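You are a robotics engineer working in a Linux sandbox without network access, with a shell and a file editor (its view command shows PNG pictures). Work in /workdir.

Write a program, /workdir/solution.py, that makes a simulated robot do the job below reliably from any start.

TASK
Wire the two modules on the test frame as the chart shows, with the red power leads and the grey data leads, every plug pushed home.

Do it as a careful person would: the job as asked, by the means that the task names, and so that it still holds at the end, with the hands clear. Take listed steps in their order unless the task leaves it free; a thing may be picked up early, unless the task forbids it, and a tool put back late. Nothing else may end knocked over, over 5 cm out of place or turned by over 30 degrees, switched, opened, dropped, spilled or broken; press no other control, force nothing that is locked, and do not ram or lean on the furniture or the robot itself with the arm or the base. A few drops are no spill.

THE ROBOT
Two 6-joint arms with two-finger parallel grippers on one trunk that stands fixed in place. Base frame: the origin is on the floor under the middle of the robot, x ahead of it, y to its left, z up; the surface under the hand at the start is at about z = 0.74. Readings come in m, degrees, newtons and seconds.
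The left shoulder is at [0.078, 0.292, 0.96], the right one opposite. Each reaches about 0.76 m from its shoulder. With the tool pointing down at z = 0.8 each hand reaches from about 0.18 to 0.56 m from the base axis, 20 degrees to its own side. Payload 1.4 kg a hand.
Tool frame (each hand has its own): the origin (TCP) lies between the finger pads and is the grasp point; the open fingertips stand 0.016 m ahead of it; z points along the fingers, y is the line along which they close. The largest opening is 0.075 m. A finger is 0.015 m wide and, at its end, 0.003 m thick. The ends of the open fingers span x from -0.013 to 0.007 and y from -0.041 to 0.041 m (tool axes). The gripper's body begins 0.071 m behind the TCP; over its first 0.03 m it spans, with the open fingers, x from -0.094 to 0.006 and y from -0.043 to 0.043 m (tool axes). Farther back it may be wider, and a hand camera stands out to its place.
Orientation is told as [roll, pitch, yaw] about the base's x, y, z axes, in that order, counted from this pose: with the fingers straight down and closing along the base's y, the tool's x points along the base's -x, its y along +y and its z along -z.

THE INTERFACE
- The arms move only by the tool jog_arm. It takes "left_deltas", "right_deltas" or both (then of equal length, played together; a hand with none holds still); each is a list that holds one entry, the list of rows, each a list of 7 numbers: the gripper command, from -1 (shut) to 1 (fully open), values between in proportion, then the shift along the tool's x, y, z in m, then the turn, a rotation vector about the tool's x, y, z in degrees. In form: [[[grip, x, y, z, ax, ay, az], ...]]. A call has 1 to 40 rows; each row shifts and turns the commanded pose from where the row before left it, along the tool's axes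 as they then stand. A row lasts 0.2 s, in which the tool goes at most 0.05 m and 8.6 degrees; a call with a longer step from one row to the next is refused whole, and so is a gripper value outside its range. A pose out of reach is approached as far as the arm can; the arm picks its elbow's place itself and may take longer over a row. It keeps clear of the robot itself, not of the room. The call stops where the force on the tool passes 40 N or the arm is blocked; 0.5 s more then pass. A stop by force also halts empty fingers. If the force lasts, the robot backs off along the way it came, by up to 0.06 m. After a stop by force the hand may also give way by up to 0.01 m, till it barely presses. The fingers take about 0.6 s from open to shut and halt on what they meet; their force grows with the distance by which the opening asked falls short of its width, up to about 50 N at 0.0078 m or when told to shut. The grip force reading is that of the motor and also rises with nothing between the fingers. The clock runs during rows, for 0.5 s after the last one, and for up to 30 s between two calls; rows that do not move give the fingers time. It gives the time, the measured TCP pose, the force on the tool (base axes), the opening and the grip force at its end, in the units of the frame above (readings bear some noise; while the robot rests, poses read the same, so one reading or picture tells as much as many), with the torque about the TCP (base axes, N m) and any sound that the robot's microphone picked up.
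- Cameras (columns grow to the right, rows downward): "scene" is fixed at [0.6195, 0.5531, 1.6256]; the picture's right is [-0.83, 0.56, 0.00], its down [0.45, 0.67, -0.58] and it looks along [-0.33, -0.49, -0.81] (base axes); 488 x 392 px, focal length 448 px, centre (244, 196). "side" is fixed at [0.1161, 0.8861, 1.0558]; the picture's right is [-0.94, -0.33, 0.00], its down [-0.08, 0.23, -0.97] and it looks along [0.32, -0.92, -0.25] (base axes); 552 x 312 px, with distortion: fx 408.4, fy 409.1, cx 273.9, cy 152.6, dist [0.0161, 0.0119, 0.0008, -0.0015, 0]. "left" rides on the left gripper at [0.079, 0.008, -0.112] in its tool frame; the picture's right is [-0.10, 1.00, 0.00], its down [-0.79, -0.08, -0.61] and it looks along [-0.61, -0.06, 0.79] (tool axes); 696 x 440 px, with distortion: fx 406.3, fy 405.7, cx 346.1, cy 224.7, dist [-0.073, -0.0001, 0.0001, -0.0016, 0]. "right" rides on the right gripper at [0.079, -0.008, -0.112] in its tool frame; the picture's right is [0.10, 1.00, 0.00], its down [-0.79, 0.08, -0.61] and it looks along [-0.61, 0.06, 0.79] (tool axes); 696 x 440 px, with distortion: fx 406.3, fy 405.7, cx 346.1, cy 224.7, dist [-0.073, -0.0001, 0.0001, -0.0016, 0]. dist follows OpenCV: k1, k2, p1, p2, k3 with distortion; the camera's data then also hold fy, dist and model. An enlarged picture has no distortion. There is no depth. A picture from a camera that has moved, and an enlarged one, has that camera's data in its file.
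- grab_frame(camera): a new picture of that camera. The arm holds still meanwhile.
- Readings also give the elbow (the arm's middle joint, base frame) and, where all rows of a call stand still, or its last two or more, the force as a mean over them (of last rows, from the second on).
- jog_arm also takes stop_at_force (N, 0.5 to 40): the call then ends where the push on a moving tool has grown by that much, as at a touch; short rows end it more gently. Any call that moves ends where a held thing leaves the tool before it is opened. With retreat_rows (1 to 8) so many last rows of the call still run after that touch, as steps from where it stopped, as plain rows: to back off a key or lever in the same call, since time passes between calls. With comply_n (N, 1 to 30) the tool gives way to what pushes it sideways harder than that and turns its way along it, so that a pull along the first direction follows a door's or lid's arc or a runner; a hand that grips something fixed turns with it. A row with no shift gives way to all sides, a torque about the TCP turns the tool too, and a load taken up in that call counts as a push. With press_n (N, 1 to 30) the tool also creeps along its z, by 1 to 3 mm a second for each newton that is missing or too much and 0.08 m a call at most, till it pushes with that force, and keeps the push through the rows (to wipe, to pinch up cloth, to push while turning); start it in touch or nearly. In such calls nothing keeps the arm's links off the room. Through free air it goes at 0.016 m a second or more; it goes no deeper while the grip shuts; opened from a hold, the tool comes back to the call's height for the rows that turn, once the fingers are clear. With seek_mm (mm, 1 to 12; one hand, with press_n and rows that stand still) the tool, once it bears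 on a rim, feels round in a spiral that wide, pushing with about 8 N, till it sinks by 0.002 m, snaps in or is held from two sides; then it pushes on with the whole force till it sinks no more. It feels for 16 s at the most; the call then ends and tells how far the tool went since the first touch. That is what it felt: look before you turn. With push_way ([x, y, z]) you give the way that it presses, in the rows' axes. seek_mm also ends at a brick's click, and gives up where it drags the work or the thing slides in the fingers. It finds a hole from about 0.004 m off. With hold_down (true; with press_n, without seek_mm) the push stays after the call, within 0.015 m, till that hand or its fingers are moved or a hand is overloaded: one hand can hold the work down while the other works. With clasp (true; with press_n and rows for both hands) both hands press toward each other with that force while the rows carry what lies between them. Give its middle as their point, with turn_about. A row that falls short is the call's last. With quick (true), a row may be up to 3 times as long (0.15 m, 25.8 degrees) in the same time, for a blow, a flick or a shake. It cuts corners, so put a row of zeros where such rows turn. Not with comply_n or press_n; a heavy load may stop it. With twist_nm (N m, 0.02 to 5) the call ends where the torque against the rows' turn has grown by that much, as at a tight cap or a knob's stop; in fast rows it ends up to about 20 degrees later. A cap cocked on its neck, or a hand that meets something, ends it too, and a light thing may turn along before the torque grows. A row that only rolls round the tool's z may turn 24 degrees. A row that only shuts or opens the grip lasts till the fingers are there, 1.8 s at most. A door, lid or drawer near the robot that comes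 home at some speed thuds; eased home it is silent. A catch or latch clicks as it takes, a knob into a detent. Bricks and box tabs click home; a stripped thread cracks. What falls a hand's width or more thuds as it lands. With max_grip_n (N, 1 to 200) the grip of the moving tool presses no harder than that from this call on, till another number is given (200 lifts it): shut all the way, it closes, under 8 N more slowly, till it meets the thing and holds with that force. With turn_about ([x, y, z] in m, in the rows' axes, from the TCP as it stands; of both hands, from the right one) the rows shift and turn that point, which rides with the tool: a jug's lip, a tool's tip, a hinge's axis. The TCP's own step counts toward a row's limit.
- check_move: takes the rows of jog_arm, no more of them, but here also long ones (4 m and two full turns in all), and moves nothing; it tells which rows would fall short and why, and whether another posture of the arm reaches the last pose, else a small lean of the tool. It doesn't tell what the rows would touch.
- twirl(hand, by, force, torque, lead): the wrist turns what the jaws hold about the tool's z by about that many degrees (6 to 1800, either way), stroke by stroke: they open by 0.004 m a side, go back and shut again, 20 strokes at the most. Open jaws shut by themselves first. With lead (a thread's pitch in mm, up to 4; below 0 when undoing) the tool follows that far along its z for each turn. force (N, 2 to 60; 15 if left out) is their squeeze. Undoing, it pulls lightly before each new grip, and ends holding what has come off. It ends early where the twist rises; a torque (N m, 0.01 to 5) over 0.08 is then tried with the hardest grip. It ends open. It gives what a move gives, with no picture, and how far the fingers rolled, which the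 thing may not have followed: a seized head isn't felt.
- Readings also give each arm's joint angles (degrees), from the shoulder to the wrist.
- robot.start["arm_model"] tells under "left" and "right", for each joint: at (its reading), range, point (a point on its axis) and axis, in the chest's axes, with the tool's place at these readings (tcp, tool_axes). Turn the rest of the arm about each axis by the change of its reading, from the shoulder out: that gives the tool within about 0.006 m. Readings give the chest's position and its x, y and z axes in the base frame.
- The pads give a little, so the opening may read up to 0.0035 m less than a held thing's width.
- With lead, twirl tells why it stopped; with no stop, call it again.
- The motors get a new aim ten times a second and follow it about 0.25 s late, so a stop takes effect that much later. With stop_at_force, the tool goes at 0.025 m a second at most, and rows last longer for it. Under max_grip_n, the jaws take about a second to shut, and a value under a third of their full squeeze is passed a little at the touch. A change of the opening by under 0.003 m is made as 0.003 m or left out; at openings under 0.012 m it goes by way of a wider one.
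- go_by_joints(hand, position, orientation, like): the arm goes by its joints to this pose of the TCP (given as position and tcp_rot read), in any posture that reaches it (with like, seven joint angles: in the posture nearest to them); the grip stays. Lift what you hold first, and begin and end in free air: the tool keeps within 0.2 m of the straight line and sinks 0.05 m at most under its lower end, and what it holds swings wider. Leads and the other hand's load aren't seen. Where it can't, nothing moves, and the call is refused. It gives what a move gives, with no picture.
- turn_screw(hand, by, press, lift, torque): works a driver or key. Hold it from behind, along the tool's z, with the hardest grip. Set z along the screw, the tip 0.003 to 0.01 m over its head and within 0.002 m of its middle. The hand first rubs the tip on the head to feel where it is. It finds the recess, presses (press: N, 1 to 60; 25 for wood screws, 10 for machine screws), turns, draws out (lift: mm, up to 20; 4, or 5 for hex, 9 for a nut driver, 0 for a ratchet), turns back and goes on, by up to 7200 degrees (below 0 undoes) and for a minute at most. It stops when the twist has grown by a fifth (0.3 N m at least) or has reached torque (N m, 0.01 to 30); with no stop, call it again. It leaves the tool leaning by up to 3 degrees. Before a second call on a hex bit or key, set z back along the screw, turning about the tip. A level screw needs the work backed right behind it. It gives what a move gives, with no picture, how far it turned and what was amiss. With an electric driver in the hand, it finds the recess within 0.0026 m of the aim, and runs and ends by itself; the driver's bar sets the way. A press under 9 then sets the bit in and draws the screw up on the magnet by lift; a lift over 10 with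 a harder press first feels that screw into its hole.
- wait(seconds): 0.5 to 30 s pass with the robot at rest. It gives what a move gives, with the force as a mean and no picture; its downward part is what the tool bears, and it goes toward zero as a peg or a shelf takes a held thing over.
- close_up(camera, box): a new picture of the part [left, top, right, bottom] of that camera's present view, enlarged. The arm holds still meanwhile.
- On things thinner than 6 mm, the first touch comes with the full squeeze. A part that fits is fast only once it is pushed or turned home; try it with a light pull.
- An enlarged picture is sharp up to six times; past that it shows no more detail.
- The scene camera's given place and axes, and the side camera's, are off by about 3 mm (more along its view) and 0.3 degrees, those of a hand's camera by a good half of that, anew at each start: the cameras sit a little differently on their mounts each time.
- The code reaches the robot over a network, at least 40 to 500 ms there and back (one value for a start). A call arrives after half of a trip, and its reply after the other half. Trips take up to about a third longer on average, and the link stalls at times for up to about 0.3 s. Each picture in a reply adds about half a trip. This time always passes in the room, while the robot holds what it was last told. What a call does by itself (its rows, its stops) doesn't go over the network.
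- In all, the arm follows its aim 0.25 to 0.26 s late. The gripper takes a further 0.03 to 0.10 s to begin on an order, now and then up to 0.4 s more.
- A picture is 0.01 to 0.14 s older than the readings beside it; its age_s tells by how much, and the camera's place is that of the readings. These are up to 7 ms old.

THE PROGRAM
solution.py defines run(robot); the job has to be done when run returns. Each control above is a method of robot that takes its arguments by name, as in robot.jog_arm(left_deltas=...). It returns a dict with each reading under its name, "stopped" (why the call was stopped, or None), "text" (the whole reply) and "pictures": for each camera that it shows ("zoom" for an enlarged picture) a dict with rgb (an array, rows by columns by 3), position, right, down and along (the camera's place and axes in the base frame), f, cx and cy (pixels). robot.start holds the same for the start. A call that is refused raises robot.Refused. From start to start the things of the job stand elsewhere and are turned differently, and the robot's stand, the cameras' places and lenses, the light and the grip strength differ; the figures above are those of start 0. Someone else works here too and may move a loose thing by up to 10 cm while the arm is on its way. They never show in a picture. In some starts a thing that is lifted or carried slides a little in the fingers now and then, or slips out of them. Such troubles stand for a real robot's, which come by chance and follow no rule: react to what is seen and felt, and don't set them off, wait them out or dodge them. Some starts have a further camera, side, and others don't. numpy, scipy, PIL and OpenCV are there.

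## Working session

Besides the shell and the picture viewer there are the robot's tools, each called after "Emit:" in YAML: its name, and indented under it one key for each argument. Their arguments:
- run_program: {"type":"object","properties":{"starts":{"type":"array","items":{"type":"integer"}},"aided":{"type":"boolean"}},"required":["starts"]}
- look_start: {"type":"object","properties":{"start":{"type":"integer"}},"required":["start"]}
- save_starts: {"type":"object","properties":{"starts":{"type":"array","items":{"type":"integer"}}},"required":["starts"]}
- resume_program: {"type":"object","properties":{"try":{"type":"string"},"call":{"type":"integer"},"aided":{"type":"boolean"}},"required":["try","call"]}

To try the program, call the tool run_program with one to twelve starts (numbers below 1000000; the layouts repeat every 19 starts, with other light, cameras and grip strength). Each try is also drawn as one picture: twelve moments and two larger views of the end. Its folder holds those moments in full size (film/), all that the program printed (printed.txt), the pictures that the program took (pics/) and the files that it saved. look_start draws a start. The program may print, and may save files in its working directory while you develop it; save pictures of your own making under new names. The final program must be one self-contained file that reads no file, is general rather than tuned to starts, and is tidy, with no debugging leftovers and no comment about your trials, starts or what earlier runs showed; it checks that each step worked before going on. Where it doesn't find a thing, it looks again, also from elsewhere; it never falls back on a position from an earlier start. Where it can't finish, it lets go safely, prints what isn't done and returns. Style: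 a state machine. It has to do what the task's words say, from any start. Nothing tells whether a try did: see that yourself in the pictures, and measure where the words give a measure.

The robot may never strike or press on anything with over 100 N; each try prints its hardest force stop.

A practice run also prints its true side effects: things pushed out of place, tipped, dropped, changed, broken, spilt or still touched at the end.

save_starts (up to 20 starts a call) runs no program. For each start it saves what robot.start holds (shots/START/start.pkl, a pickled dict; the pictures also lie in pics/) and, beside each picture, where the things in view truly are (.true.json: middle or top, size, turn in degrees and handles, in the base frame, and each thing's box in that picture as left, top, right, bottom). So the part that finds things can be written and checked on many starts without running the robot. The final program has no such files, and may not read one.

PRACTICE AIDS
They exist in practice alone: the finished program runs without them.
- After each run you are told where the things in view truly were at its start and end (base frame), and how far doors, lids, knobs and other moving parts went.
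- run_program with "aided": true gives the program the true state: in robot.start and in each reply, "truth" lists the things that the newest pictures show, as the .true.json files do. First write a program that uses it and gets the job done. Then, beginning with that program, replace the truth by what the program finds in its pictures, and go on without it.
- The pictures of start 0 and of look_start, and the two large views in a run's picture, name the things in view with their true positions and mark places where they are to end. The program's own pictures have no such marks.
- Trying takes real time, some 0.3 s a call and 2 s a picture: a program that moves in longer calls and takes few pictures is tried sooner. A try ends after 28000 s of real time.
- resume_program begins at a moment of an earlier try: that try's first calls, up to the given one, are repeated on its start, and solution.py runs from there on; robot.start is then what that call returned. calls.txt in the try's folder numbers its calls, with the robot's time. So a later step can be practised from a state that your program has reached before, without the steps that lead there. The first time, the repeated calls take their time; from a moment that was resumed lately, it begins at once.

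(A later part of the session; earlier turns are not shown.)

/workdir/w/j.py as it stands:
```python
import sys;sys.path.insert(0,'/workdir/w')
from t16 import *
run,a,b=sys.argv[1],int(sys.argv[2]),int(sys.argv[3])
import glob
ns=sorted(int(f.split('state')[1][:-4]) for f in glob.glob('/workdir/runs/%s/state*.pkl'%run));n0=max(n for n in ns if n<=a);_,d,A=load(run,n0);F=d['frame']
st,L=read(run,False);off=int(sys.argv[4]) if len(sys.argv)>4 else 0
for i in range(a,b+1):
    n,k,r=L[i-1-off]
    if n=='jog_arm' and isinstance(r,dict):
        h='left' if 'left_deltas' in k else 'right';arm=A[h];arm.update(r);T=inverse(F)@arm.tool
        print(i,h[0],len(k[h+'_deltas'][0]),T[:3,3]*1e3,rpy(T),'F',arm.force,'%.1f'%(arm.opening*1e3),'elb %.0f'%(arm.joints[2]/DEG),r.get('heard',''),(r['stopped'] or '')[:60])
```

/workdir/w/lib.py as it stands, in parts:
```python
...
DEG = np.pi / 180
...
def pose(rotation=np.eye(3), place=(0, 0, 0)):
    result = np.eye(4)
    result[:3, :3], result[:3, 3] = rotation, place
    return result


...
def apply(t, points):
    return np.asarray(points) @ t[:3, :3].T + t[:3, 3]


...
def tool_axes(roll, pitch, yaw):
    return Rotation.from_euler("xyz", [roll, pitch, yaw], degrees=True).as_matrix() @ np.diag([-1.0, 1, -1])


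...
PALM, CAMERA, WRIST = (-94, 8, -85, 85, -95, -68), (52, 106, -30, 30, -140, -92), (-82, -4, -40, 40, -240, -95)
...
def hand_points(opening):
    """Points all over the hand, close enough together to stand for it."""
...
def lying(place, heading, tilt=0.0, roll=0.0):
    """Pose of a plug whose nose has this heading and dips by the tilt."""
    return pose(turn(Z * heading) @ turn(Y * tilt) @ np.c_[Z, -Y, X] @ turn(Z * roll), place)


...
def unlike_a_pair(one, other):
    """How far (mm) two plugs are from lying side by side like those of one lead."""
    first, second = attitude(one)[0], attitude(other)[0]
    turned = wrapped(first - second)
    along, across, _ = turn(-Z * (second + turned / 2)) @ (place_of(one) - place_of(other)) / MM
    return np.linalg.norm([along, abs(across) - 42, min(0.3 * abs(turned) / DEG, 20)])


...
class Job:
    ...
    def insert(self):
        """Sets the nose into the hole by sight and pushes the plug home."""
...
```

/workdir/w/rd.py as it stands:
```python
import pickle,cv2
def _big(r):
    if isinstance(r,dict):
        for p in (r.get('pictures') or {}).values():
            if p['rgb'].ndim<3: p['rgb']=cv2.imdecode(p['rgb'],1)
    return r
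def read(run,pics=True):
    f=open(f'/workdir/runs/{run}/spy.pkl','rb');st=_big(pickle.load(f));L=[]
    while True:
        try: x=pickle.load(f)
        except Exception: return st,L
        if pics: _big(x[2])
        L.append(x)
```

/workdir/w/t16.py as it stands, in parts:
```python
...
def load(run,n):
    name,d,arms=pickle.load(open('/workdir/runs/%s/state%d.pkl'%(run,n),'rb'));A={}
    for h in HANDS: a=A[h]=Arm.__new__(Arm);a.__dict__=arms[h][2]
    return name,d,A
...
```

```bash
cd /workdir; python3 - <<'E'
import pickle,re,numpy as np,collections
out=pickle.load(open('runs/050_start3/map.pkl','rb'));xs=[.33]+list(np.arange(.29,.135,-.005))
T=collections.OrderedDict();why=collections.Counter()
for p,yw,y,z,t in out:
    m=re.search(r'\(row (\d+): ([^;]*)',t)
    v='  -- ' if not m else '%4.0f%s'%(xs[int(m[1])-1]*1e3,'b' if 'body' in m[2] else 'j' if 'joint' in m[2] else '?')
    if m: why[m[2]]+=1
    T.setdefault((p,yw,z),[]).append(v)
print(why)
for k,v in sorted(T.items()): print(k,'\t',' '.join(v))
E
```

```text
Counter({"the arm would meet the robot's body": 191, 'joint 4 at its end (1 is at the shoulder)': 4, 'joint 6 at its end (1 is at the shoulder)': 3})
(-20, 0, 0.757) 	  290b  290b  290b  290b  290b  290b  290b  190b
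(-20, 0, 0.815) 	  180b  180b  205b  225b  235b  225b  180b  180b
(-20, 0, 0.93) 	   --    --    --   215b  235b  140b   --    -- 
(0, -70, 0.757) 	  220b  220b  220b  220b  220b  220b  220b  220b
(0, -70, 0.815) 	  215b  215b  215b  215b  215b  215b  215b  215b
(0, -70, 0.93) 	   --    --    --    --   175b  165b  150b   -- 
(0, -35, 0.757) 	  200b  200b  200b  200b  200b  200b  200b  200b
(0, -35, 0.815) 	  200b  200b  200b  200b  200b  200b  200b  200b
(0, -35, 0.93) 	   --    --    --   160b  145b  160b   --    -- 
(0, 0, 0.757) 	  165b  165b  190b  200b  200b  200b  175b  165b
(0, 0, 0.78) 	  165b  165b  170b  185b  195b  180b  165b  165b
(0, 0, 0.815) 	  165b  165b  165b  210b  220b  180b  165b  165b
(0, 0, 0.86) 	  165b  165b  165b  210b  220b  185b  165b  165b
(0, 0, 0.93) 	   --    --    --    --   175b   --    --    -- 
(0, 35, 0.757) 	  200b  200b  200b  200b  200b  200b  190b  165b
(0, 35, 0.815) 	  200b  200b  200b  200b  200b  210b  190b  145b
(0, 35, 0.93) 	   --    --    --   160b  145b  160b   --    -- 
(0, 70, 0.757) 	  225j  220b  220b  220b  220b  220b  220b  145b
(0, 70, 0.815) 	  225j  215b  215b  215b  215b  215b  215b   -- 
(0, 70, 0.93) 	  225j   --   150b  165b  175b   --    --    -- 
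(20, -35, 0.757) 	  185b  185b  185b  185b  185b  185b  185b  185b
(20, -35, 0.815) 	  190b  190b  190b  190b  190b  190b  190b  190b
(20, -35, 0.93) 	  330j  330j   --    --    --   150b   --    -- 
(20, 0, 0.757) 	  155b  155b  155b  155b  155b  155b  150b  155b
(20, 0, 0.78) 	  160b  160b  160b  160b  165b  160b  160b  160b
(20, 0, 0.815) 	  170b  170b  170b  170b  180b  170b  170b  170b
(20, 0, 0.86) 	  170b  170b  170b  170b  180b  170b  170b  170b
(20, 0, 0.93) 	  330j   --    --    --   145b   --    --    -- 
(20, 35, 0.757) 	  185b  185b  185b  185b  185b  185b  160b   -- 
(20, 35, 0.815) 	  190b  190b  190b  190b  190b  190b  190b  145b
(20, 35, 0.93) 	   --    --    --   150b   --    --    --   330j
```

```bash
cd /workdir; cat > w/t42.py <<'E'
import sys,re;sys.path.insert(0,'/workdir/w')
from t16 import *
out=pickle.load(open('runs/050_start3/map.pkl','rb'));xs=[.33]+list(np.arange(.29,.135,-.005))
H=hand_points(0.034)
def limit(p,yw,y,z,px,pz,sx,sw,sz):
    P=apply(pose(tool_axes(0,p,yw),(0,y,z)),H)*1e3
    a=P[(P[:,2]<pz)&(P[:,1]<450)];b=P[(P[:,2]<sz)&(abs(P[:,1]-292)<sw)]
    return max([px-a[:,0].min()]*1 if len(a) else [0],[sx-b[:,0].min()] if len(b) else [0])[0]
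D=[]
for p,yw,y,z,t in out:
    m=re.search(r'\(row (\d+): ([^;]*)',t)
    if m and 'body' in m[2] and int(m[1])>2: D.append((p,yw,y,z,xs[int(m[1])-1]*1e3+2.5))
for par in [(152,852,0,0,0),(160,860,120,45,1010),(160,865,125,45,1030),(160,865,115,40,1040),(165,865,125,50,1040)]:
    e=np.array([limit(*d[:4],*par)-d[4] for d in D]);print(par,np.percentile(e,[0,5,25,50,75,95,100]))
    if par[2]==125 and par[0]==160:
        for d,x in zip(D,e):
            if x<-3 or x>35: print('   ',d,round(x))
E
python3 w/t42.py
```

```text
(152, 852, 0, 0, 0) [-237.5 -162.5  -23.1  -10.3    4.7   55.5  101.5]
(160, 860, 120, 45, 1010) [-49.5 -12.6  -2.3   8.4  22.4  70.3 115. ]
(160, 865, 125, 45, 1030) [-22.5 -11.2  -2.3  10.9  35.2  76.4 130. ]
    (0, 0, 0.05, 0.757, np.float64(167.49999999999986)) 99
    (0, 0, 0.15, 0.757, np.float64(167.49999999999986)) 99
    (0, 0, 0.2, 0.757, np.float64(192.4999999999999)) 74
    (0, 0, 0.2, 0.78, np.float64(172.4999999999999)) -4
    (0, 0, 0.25, 0.757, np.float64(202.4999999999999)) 64
    (0, 0, 0.25, 0.78, np.float64(187.4999999999999)) 44
    (0, 0, 0.3, 0.757, np.float64(202.4999999999999)) 64
    (0, 0, 0.3, 0.93, np.float64(177.4999999999999)) 54
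    (0, 0, 0.35, 0.757, np.float64(202.4999999999999)) 64
    (0, 0, 0.35, 0.78, np.float64(182.4999999999999)) 49
    (0, 0, 0.35, 0.815, np.float64(182.4999999999999)) 49
    (0, 0, 0.35, 0.86, np.float64(187.4999999999999)) 44
    (0, 0, 0.4, 0.757, np.float64(177.4999999999999)) 89
    (0, 0, 0.45, 0.757, np.float64(167.49999999999986)) 99
    (20, 0, 0.25, 0.757, np.float64(157.49999999999986)) 36
    (20, 0, 0.3, 0.757, np.float64(157.49999999999986)) 36
    (20, 0, 0.3, 0.93, np.float64(147.49999999999986)) -12
    (20, 0, 0.35, 0.757, np.float64(157.49999999999986)) 36
    (-20, 0, 0.2, 0.815, np.float64(207.49999999999991)) -22
    (-20, 0, 0.25, 0.815, np.float64(227.49999999999991)) 45
    (-20, 0, 0.25, 0.93, np.float64(217.49999999999991)) 55
    (-20, 0, 0.35, 0.815, np.float64(227.49999999999991)) 45
    (-20, 0, 0.35, 0.93, np.float64(142.49999999999986)) 130
    (-20, 0, 0.45, 0.757, np.float64(192.4999999999999)) 115
    (0, 35, 0.05, 0.757, np.float64(202.4999999999999)) 62
    (0, 35, 0.05, 0.815, np.float64(202.4999999999999)) -8
    (0, 35, 0.15, 0.757, np.float64(202.4999999999999)) 62
    (0, 35, 0.15, 0.815, np.float64(202.4999999999999)) -8
    (0, 35, 0.2, 0.757, np.float64(202.4999999999999)) 62
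    (0, 35, 0.2, 0.815, np.float64(202.4999999999999)) -8
    (0, 35, 0.25, 0.757, np.float64(202.4999999999999)) 62
    (0, 35, 0.25, 0.815, np.float64(202.4999999999999)) -8
    (0, 35, 0.3, 0.757, np.float64(202.4999999999999)) 62
    (0, 35, 0.3, 0.93, np.float64(147.49999999999986)) 82
    (0, 35, 0.35, 0.757, np.float64(202.4999999999999)) 62
    (0, 35, 0.35, 0.93, np.float64(162.49999999999986)) 67
    (0, 35, 0.4, 0.757, np.float64(192.4999999999999)) 72
    (0, 35, 0.45, 0.757, np.float64(167.49999999999986)) 97
    (0, -35, 0.05, 0.757, np.float64(202.4999999999999)) 62
    (0, -35, 0.05, 0.815, np.float64(202.4999999999999)) -8
    (0, -35, 0.15, 0.757, np.float64(202.4999999999999)) 62
    (0, -35, 0.15, 0.815, np.float64(202.4999999999999)) -8
    (0, -35, 0.2, 0.757, np.float64(202.4999999999999)) 62
    (0, -35, 0.25, 0.757, np.float64(202.4999999999999)) 62
    (0, -35, 0.25, 0.93, np.float64(162.49999999999986)) 67
    (0, -35, 0.3, 0.757, np.float64(202.4999999999999)) 62
    (0, -35, 0.3, 0.93, np.float64(147.49999999999986)) 82
    (0, -35, 0.35, 0.757, np.float64(202.4999999999999)) 62
    (0, -35, 0.35, 0.815, np.float64(202.4999999999999)) -8
    (0, -35, 0.4, 0.757, np.float64(202.4999999999999)) 62
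    (0, -35, 0.4, 0.815, np.float64(202.4999999999999)) -8
    (0, -35, 0.45, 0.815, np.float64(202.4999999999999)) -8
    (20, 35, 0.05, 0.815, np.float64(192.4999999999999)) -11
    (20, 35, 0.15, 0.815, np.float64(192.4999999999999)) -11
    (20, 35, 0.2, 0.815, np.float64(192.4999999999999)) -11
    (20, 35, 0.25, 0.815, np.float64(192.4999999999999)) -11
    (20, 35, 0.4, 0.757, np.float64(162.49999999999986)) 36
    (20, 35, 0.4, 0.815, np.float64(192.4999999999999)) -11
    (20, -35, 0.05, 0.815, np.float64(192.4999999999999)) -11
    (20, -35, 0.15, 0.815, np.float64(192.4999999999999)) -11
    (20, -35, 0.2, 0.815, np.float64(192.4999999999999)) -11
    (20, -35, 0.35, 0.815, np.float64(192.4999999999999)) -11
    (20, -35, 0.4, 0.815, np.float64(192.4999999999999)) -11
    (20, -35, 0.45, 0.815, np.float64(192.4999999999999)) -11
    (0, 70, 0.15, 0.815, np.float64(217.49999999999991)) -8
    (0, 70, 0.2, 0.815, np.float64(217.49999999999991)) -8
    (0, 70, 0.2, 0.93, np.float64(152.49999999999986)) 43
    (0, 70, 0.25, 0.815, np.float64(217.49999999999991)) -8
    (0, 70, 0.25, 0.93, np.float64(167.49999999999986)) 40
    (0, 70, 0.3, 0.815, np.float64(217.49999999999991)) -8
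    (0, 70, 0.35, 0.815, np.float64(217.49999999999991)) -8
    (0, 70, 0.4, 0.815, np.float64(217.49999999999991)) -8
    (0, 70, 0.45, 0.757, np.float64(147.49999999999986)) 77
    (0, -70, 0.05, 0.815, np.float64(217.49999999999991)) -8
    (0, -70, 0.15, 0.815, np.float64(217.49999999999991)) -8
    (0, -70, 0.2, 0.815, np.float64(217.49999999999991)) -8
    (0, -70, 0.25, 0.815, np.float64(217.49999999999991)) -8
    (0, -70, 0.3, 0.815, np.float64(217.49999999999991)) -8
    (0, -70, 0.35, 0.815, np.float64(217.49999999999991)) -8
    (0, -70, 0.35, 0.93, np.float64(167.49999999999986)) 40
    (0, -70, 0.4, 0.815, np.float64(217.49999999999991)) -8
    (0, -70, 0.4, 0.93, np.float64(152.49999999999986)) 38
    (0, -70, 0.45, 0.815, np.float64(217.49999999999991)) -8
(160, 865, 115, 40, 1040) [-22.5 -11.2  -2.3  10.6  28.4  71.5 120. ]
(165, 865, 125, 50, 1040) [-17.5  -6.2   2.8  15.9  35.6  81.1 130. ]
```

```bash
cd /workdir; cat > w/t42.py <<'E'
import sys,re;sys.path.insert(0,'/workdir/w')
from t16 import *
import lib
from scipy.optimize import differential_evolution as de
out=pickle.load(open('runs/050_start3/map.pkl','rb'));xs=[.33]+list(np.arange(.29,.135,-.005))
D=[]
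for p,yw,y,z,t in out:
    m=re.search(r'\(row (\d+): ([^;]*)',t)
    if m and 'body' in m[2] and int(m[1])>2: D.append((p,yw,y,z,xs[int(m[1])-1]*1e3+2.5))
    elif not m: D.append((p,yw,y,z,140))
R=np.array([tool_axes(0,d[0],d[1]) for d in D]);O=np.array([(0,d[2]*1e3,d[3]*1e3) for d in D]);obs=np.array([d[4] for d in D])
H0=hand_points(0.034);n=7*9*4;fing=H0[:-3*n][::5]*1e3
def grid(x0,x1,y0,y1,z0,z1): return np.array(list(itertools.product(np.linspace(x0,x1,5),np.linspace(y0,y1,7),np.linspace(z0,z1,3))))
def lim(v):
    px,pz,sx,sw,sz,cx,cw,cz,pw,pxx=v
    H=np.vstack([fing,grid(-94,pxx,-pw,pw,-95,-68),grid(52,cx,-cw,cw,-140,cz),grid(*WRIST)])
    P=np.einsum('dij,nj->dni',R,H)+O[:,None]
    a=np.where((P[...,2]<pz)&(P[...,1]<450),px-P[...,0],140).max(1);b=np.where((P[...,2]<sz)&(abs(P[...,1]-292)<sw),sx-P[...,0],140).max(1)
    return np.maximum(a,b)
def loss(v):
    e=lim(v)-obs;return np.where(e<0,-6*e,e).mean()
r=de(loss,[(150,175),(845,875),(100,140),(25,60),(950,1060),(88,110),(15,35),(-112,-90),(55,95),(5,20)],maxiter=25,popsize=10,seed=0,polish=False)
print(r.x,r.fun);e=lim(r.x)-obs;print(np.percentile(e,[0,5,25,50,75,95,100]))
for v in [(162,853,122,40,1000,104,25,-98,85,8),(165,853,122,40,1000,104,25,-98,85,8),(168,853,125,40,1000,104,25,-98,85,8)]:
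    e=lim(v)-obs;print(v,loss(v),np.percentile(e,[0,5,25,50,75,95,100]))
E
python3 w/t42.py
```

```text
[ 169.6  866.4  128.    27.5 1004.5   88.2   30.7 -110.9   57.4    8.4] 11.973870093720514
[-37.5  -2.8   0.    3.8   9.   27.3 107.9]
(162, 853, 122, 40, 1000, 104, 25, -98, 85, 8) 26.922498554864788 [-37.5 -16.4  -0.4   2.5  14.8  36.2 115.1]
(165, 853, 122, 40, 1000, 104, 25, -98, 85, 8) 25.1171780919505 [-37.5 -13.4   0.    4.8  17.8  36.3 118.1]
(168, 853, 125, 40, 1000, 104, 25, -98, 85, 8) 23.886408861181266 [-37.5 -10.4   0.    7.8  20.8  39.3 121.1]
```

```bash
cd /workdir; cat w/cv1.py; grep -n "slide" -A14 runs/048_start18/log.txt | cut -c1-220 | sed -n 1,45p
```

```text
import sys,pickle;sys.path.insert(0,'/workdir/w')
from lib import *
st=pickle.load(open('/workdir/shots/0/start.pkl','rb'))
def cover(hand,F,tool):
    a=Arm(hand,st);r,j,m=a.eased(a.aim(tool)[0],a.rest)
    v=View(a.lens,r@a.mount)
    for h in gripper_hulls(0): v.block(apply(r,h),3)
    x,y=np.meshgrid(np.arange(.165,.56,.004),np.arange(-.52,.52,.004),indexing='ij');P=np.dstack([x,y,x*0+.747]).reshape(-1,3)
    ok=v.shows(P,14)&~Terrain(F).hides(v.eye,P)
    res=v.focal[0]/v.depth(P)*1e-3*np.sqrt(np.abs(unit(P-v.eye)[:,2]))
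    return (ok*res).reshape(x.shape),m,gap(r,tool)[1]/DEG,Terrain(F).room_for(r,0)
rows=[]
for fx,fy in((.322,-.06),(.422,.04)):
  F=shift(fx,fy,.74);ims=[]
  for x,y,z,p,yaw in [(-.05,.27,.25,0,0),(-.165,.23,.25,0,0),(-.1,.08,.25,0,70),(-.1,.2,.25,0,80),(-.06,.3,.25,0,-70),(-.13,.36,.25,0,-80),(-.06,.0,.25,0,90),(.03,.3,.25,0,0)]:
    pl=np.maximum(apply(F,(x,y,z)),(.2,-1,0))
    c,m,e,room=cover('left',F,pose(tool_axes(0,p,yaw),pl))
    im=cv2.applyColorMap(np.clip(c*150,0,255).astype(np.uint8),cv2.COLORMAP_JET)
    g=lambda x,y:(int((y+fy+.52)/.004),int((x+fx-.165)/.004))
    cv2.rectangle(im,g(-.057,-.168),g(.205,.168),(255,255,255))
    im=cv2.resize(im[::-1,::-1].copy(),None,fx=1.5,fy=1.5);cv2.putText(im,f'{x},{y} yaw{yaw} m{m/DEG:.0f} e{e:.0f}',(3,14),0,.45,(255,255,255));ims.append(im)
  rows+=[np.hstack(ims[:4]),np.hstack(ims[4:])]
cv2.imwrite('/workdir/w/a.png',np.vstack(rows))
a=Arm('left',st)
for z in (1.1,1.15,1.2):
  for x,y in((.25,.3),(.32,.3),(.35,.1),(.42,.1),(.5,.1)):
    t=pose(tool_axes(0,-15,0),(x,y,z));r,j,m=a.eased(a.aim(t)[0],a.rest);print(z,x,y,'m%.0f e%.0f'%(m/DEG,gap(r,t)[1]/DEG),end=' | ')
  print()
88:[110] slide left A
89:[110]   slide (array([-15.,  26.,   0.]), array([ 0., -5.,  0.])) 0.0s
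90-[115]   jog {'press_n': 3, 'push_way': [0.08984353004820139, -0.001366341786481629, 0.9959549554164584]} [-1.5  1.   2.1] 0.0  stopped in row 6 (left hand): the force on the tool passed its limit at 40 N (the readings
91-[115] SETBACK stopped in row 6 (left hand): the force on the tool passed its limit at 40 N (the readings are from after the stop); the commanded pose is now the measured one
92-[116] recover left A
93-[118] choose left A
94-[118] survey left A
95-[120]   frame [ 0.  -0.  -0.1 -0.3 -0.1 -0.2] 0.95 211 0.1s
96-[120]   spots [[-10, 408], [-21, 368], [-71, 175], [24, 377], [72, 203]] 0.2s
97-[121]   plug [ -8.8 407.6   6.1] [165.8  -0.    1.8] 0.99 105 0.7s true p[ 0.6  3.8 -0.1] yaw 165 tilt 90
98-[121]   plug [ -8.7 407.7   5.9] [165.6   0.3   3.9] 0.98 104 0.1s true p[0.5 3.7 0.1] yaw 165 tilt 90
99-[122]   plug [-19.9 367.    6.3] [166.   -0.3   0.3] 0.95 102 0.7s true p[-0.   4.5 -0.3] yaw 165 tilt 90
100-[122]   plug [-19.9 367.    6.3] [166.   -0.3   0.3] 0.95 102 0.1s true p[-0.   4.5 -0.3] yaw 165 tilt 90
101-[123]   plug [-69.8 177.3   8.9] [-177.6    0.1    7.7] 0.96 90 0.9s true p[-3.2  5.1 -0.9] yaw -178 tilt 90
102-[123]   plug [-69.8 177.2   8.6] [-177.6   -0.     7.6] 0.96 90 0.1s true p[-3.3  5.1 -0.6] yaw -178 tilt 90
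103-[123]   pick [-69.8 177.2   8.6] others [[-9.0, 408.0], [-20.0, 367.0]]
--
108:[126] slide left A
109:[126]   slide (array([-15.,  26.,   0.]), array([ 0., -5.,  0.])) 0.1s
110-[133] inspect left A
111-[135]   plug [-79.9 200.    8.4] [178.6  -3.2   7.4] 1.00 103 0.5s true p[-3.8  6.5 -0.4] yaw 178 tilt 90
112-[135]   plug [-79.8 200.    8.4] [178.6  -3.1   7.4] 1.00 103 0.1s true p[-3.9  6.5 -0.4] yaw 178 tilt 90
113-[135]   grasp (0, 15, 4.5, 7) 0.0s
114-[135] take left A
115-[137]   plug [-79.8 201.    6.9] [179.3   2.1   1.4] 0.93 96 0.2s true p[-3.9  4.5 -0.9] yaw 178 tilt 90
116-[137]   grasp (0, 15, 4.5, 1) 0.0s
117-[142]   plug [-80.  201.3  30.2] [178.1  -4.6   1.4] 0.97 85 0.3s true p[-3.6  5.2 -0.2] yaw 177 tilt 90
118-[142]   held lean 81.6 [ 7.6  0.2 14.5] open 19.2
119-[142] assign left A
120-[142] pivot left C
121-[144]   frame [ 0.1  0.   0.1  0.6  0.8 -0.4] 0.86 131 0.2s
122-[160] present left C
123-[162]   frame [-0.1 -0.2  0.1  1.1 -0.4  0.8] 0.90 229 0.2s
```

```bash
cd /workdir; python3 w/j.py 048_start18 111 133; python3 w/j.py 048_start16 114 124;  w/m 3 0.7 runs/048_start18/v{109,110,116s,126,135}.jpg runs/048_start16/v114.jpg 2>&1 | tail -1; grep -n "force stop\|hardest" runs/048_start8/printed.txt | head; python3 - <<'E'
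import sys;sys.path.insert(0,'/workdir/w')
from t16 import *
st,L=read('048_start8',False)
for i,(n,k,r) in enumerate(L):
    if isinstance(r,dict) and r.get('stopped'): print(i+1,{a:b for a,b in k.items() if 'deltas' not in a},r['stopped'][:150])
E
```

```text
111 l 4 [-67.3 171.8  44.2] [-0.1 -4.8 -0.8] F [-1.8  1.1  2.8] 0.0 elb 107  
112 l 3 [-67.7 171.7  34.9] [ 0.1 -5.1 -0.9] F [0.1 1.2 1.9] 0.0 elb 108  
113 l 1 [-67.3 172.   31. ] [ 0.1 -5.2 -0.8] F [-1.   0.3  0.8] 0.0 elb 108  
114 l 3 [-67.7 171.7  28.9] [ 0.1 -5.1 -0.9] F [0.2 0.2 3.4] 0.0 elb 108  
115 l 6 [-68.6 173.6  29.7] [-4.7 -7.2  0.5] F [-1.5  1.   2.1] 0.0 elb 114  stopped in row 6 (left hand): the force on the tool passed i
117 l 5 [-68.4 174.4  29.8] [-4.5 -7.2  0.5] F [-0.9 -0.5  0.4] 0.0 elb 114  
118 l 6 [-69.4 175.7  77.8] [-4.1 -6.9  0.1] F [ 0.3 -0.3 -2.2] 0.0 elb 110  
119 l 10 [-50.  268.1 251.3] [ 0.3 -0.1 -0.5] F [-3.2  0.5 -1.8] 0.0 elb 76  
125 l 12 [-84.  177.9  74.9] [ 0.2 -0.2  1.2] F [ 0.  -1.   1.3] 74.6 elb 105  
127 l 4 [-68.1 177.3  45.3] [-0.1 -4.8 -0.9] F [0.8 0.  1.6] 0.0 elb 108  
128 l 3 [-67.5 177.2  36.5] [-0.1 -4.8 -0.9] F [-0.1 -0.9  1.9] 0.0 elb 108  
129 l 1 [-67.3 177.9  34. ] [-0.  -5.1 -0.9] F [-0.4 -0.7  0.3] 0.0 elb 109  
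130 l 3 [-67.5 177.4  31. ] [-0.  -5.1 -1. ] F [0.  0.6 1.2] 0.0 elb 109  
131 l 6 [-72.9 188.1  28.5] [-3.9 -6.9  0.3] F [ 2.3 -4.2  7.4] 0.0 elb 116  
132 l 4 [-79.5 201.9  28.4] [-4.4 -7.3  0.4] F [ 3.9 -4.5  7.1] 0.0 elb 120  
133 l 5 [-91.  216.5  44.7] [-0.1 -5.  -0.9] F [-3.3  1.5 -0.4] 0.0 elb 119  
115 l 5 [-69.7 169.1  47.2] [ 0.1 -5.   0.1] F [ 0.3 -0.3  1.8] 0.0 elb 110  
116 l 3 [-68.  171.2  38.8] [ 0.1 -5.   0.2] F [-0.3 -0.2  1.1] 0.0 elb 110  
117 l 1 [-67.2 171.7  35.4] [ 0.1 -5.1  0.2] F [-0.7  0.2  1.1] 0.0 elb 110  
118 l 3 [-67.5 172.5  32.7] [ 0.1 -5.1  0.2] F [ 0.4 -0.1  0.9] 0.0 elb 111  
119 l 7 [-73.5 182.7  28.3] [-3.8 -6.8  1. ] F [ 1.9 -4.3  8.7] 0.0 elb 119  
120 l 4 [-79.8 195.9  28.4] [-4.5 -7.4  1.3] F [ 2.9 -4.9  6.3] 0.0 elb 124  
121 l 5 [-90.9 212.   44.8] [-0.2 -5.   0.1] F [-0.8  0.5 -1.6] 0.0 elb 122  
122 l 4 [-94.2 195.5  74.5] [ 0.1 -0.5  1.8] F [-2.5  2.4  0.5] 74.5 elb 114  
124 l 8 [-68.  197.9  45.2] [-18.9  26.5  -7.1] F [-0.8  0.3  2.6] 31.9 elb 91  
174 {} stopped in row 11 (left hand): the force on the tool passed its limit at 43 N (the readings are from after the stop); the commanded pose is now the me
```

View /workdir/w/a.png

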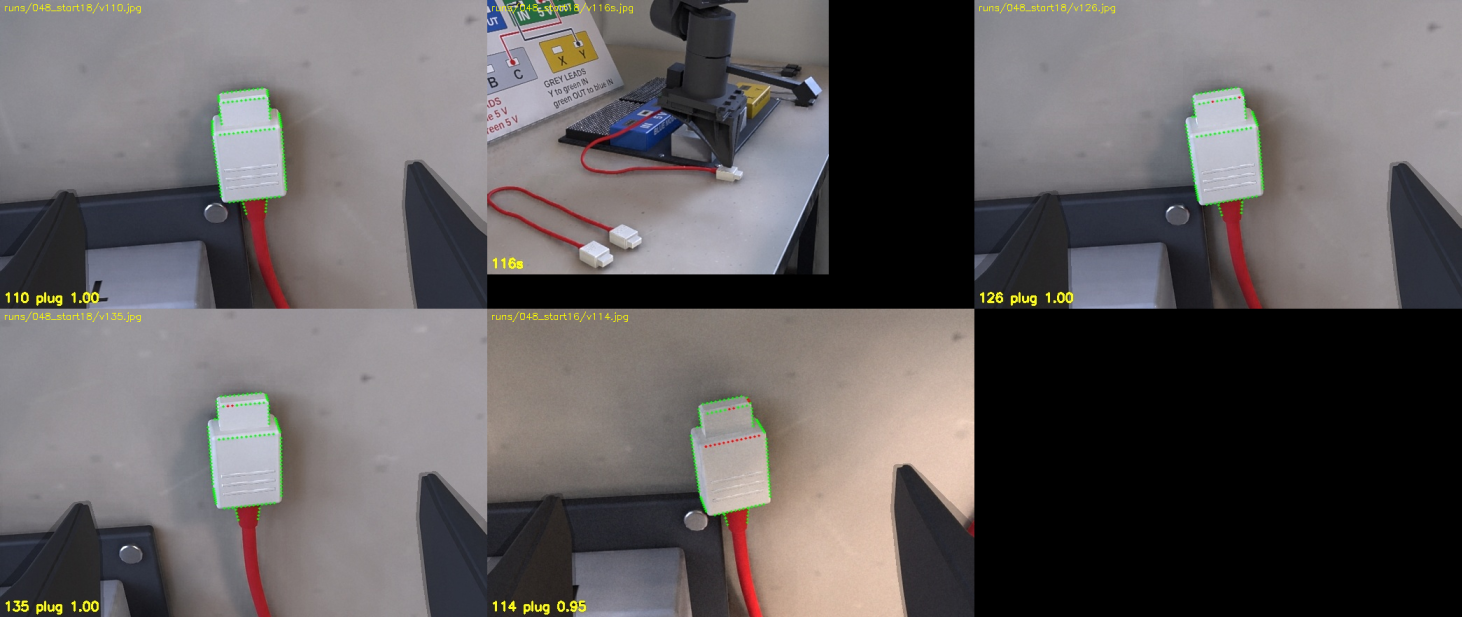

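```bash
cd /workdir; cat w/cr.py | head -30; cat > w/t43.py <<'E'
import sys,json,glob;sys.path.insert(0,'/workdir/w')
from t16 import *
for k in range(19):
    T={}
    for f in glob.glob('shots/%d/pics/*.true.json'%k):
        j=json.load(open(f));j=j if isinstance(j,list) else j.get('things',j)
        for t in j:
            if 'plug' in t['name']: T[tuple(np.round(t['centre'],3))]=t
    s=''
    for kind in('power','data'):
        P=[lying(t['centre'],(t['yaw']-90)*DEG) for t in T.values() if kind in t['name']];P.sort(key=lambda p:abs(p[1,3]))
        if len(P)<4: s+=' %s only %d'%(kind,len(P));continue
        tails=[apply(p,np.outer(np.linspace(0,-.18,19),Z)) for p in P]
        best=min(((0,1,2,3),(0,2,1,3),(0,3,1,2)),key=lambda o:unlike_a_pair(P[o[0]],P[o[1]])+unlike_a_pair(P[o[2]],P[o[3]]))
        a=np.vstack([tails[i] for i in best[:2]]);b=np.vstack([tails[i] for i in best[2:]])
        s+=' | %s %s pair %.0f %.0f dist %.0f'%(kind,best,unlike_a_pair(P[best[0]],P[best[1]]),unlike_a_pair(P[best[2]],P[best[3]]),np.linalg.norm(a[:,None]-b,axis=2).min()*1e3)
    print(k,s)
E
python3 w/t43.py
```

```text
import json,glob,numpy as np,cv2
ims=[]
FR={0:(.372,.04)}
for k in range(19):
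    T={};Ld={}
    for f in glob.glob(f'/workdir/shots/{k}/pics/*.true.json'):
        d=json.load(open(f))
        for t in (d if isinstance(d,list) else d.get('things',d)):
            if 'plug' in t['name']: T[tuple(t['centre'])]=t
            if 'lead' in t['name']: Ld[tuple(t['centre'])]=t
    im=np.full((150,340,3),255,np.uint8);g=lambda p:(int(170+p[1]*330),int((p[0]-.15)*330))
    for c,t in T.items():
        h=np.radians(t['yaw']+90);d=np.array([np.cos(h),np.sin(h)]);c=np.array(c[:2])
        col=(0,0,255) if t['name'][0]=='p' else (90,90,90)
        cv2.line(im,g(c),g(c+d*.185),col,1,cv2.LINE_AA);cv2.circle(im,g(c),3,col,-1)
    for c in Ld: cv2.putText(im,'%d'%(c[2]*1e3-740),g(c),0,.35,(255,0,0))
    cv2.putText(im,str(k),(160,20),0,.6,(0,0,0));cv2.rectangle(im,(0,0),(339,149),(0,0,0));ims.append(im)
ims.append(im*0)
cv2.imwrite('/workdir/w/a.png',np.vstack([np.hstack(ims[i:i+4]) for i in range(0,20,4)]))
0  | power (0, 1, 2, 3) pair 1 0 dist 97 | data (0, 2, 1, 3) pair 1 1 dist 46
1  | power (0, 1, 2, 3) pair 2 1 dist 2 data only 3
2  | power (0, 1, 2, 3) pair 0 0 dist 22 | data (0, 1, 2, 3) pair 0 1 dist 161
3  | power (0, 1, 2, 3) pair 9 3 dist 78 | data (0, 1, 2, 3) pair 0 1 dist 83
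4  | power (0, 1, 2, 3) pair 0 1 dist 9 | data (0, 1, 2, 3) pair 1 1 dist 195
5  | power (0, 1, 2, 3) pair 0 0 dist 52 | data (0, 1, 2, 3) pair 1 0 dist 86
6  | power (0, 1, 2, 3) pair 0 1 dist 73 | data (0, 1, 2, 3) pair 1 0 dist 17
7  | power (0, 1, 2, 3) pair 1 1 dist 19 | data (0, 1, 2, 3) pair 1 0 dist 35
8  | power (0, 1, 2, 3) pair 0 1 dist 101 data only 3
9  | power (0, 1, 2, 3) pair 1 0 dist 159 | data (0, 1, 2, 3) pair 0 1 dist 141
10  | power (0, 1, 2, 3) pair 0 1 dist 135 | data (0, 2, 1, 3) pair 0 1 dist 17
11  | power (0, 1, 2, 3) pair 1 0 dist 31 | data (0, 1, 2, 3) pair 0 1 dist 4
12  | power (0, 1, 2, 3) pair 0 0 dist 91 | data (0, 1, 2, 3) pair 0 0 dist 61
13  | power (0, 1, 2, 3) pair 1 1 dist 50 | data (0, 1, 2, 3) pair 7 2 dist 4
14  | power (0, 1, 2, 3) pair 1 1 dist 93 | data (0, 1, 2, 3) pair 0 1 dist 95
15  | power (0, 2, 1, 3) pair 1 1 dist 2 | data (0, 1, 2, 3) pair 1 0 dist 154
16  | power (0, 1, 2, 3) pair 0 1 dist 4 | data (0, 1, 2, 3) pair 1 0 dist 84
17  | power (0, 1, 2, 3) pair 1 1 dist 124 | data (0, 1, 2, 3) pair 0 1 dist 66
18  | power (0, 1, 2, 3) pair 0 1 dist 149 | data (0, 1, 2, 3) pair 0 0 dist 144
```

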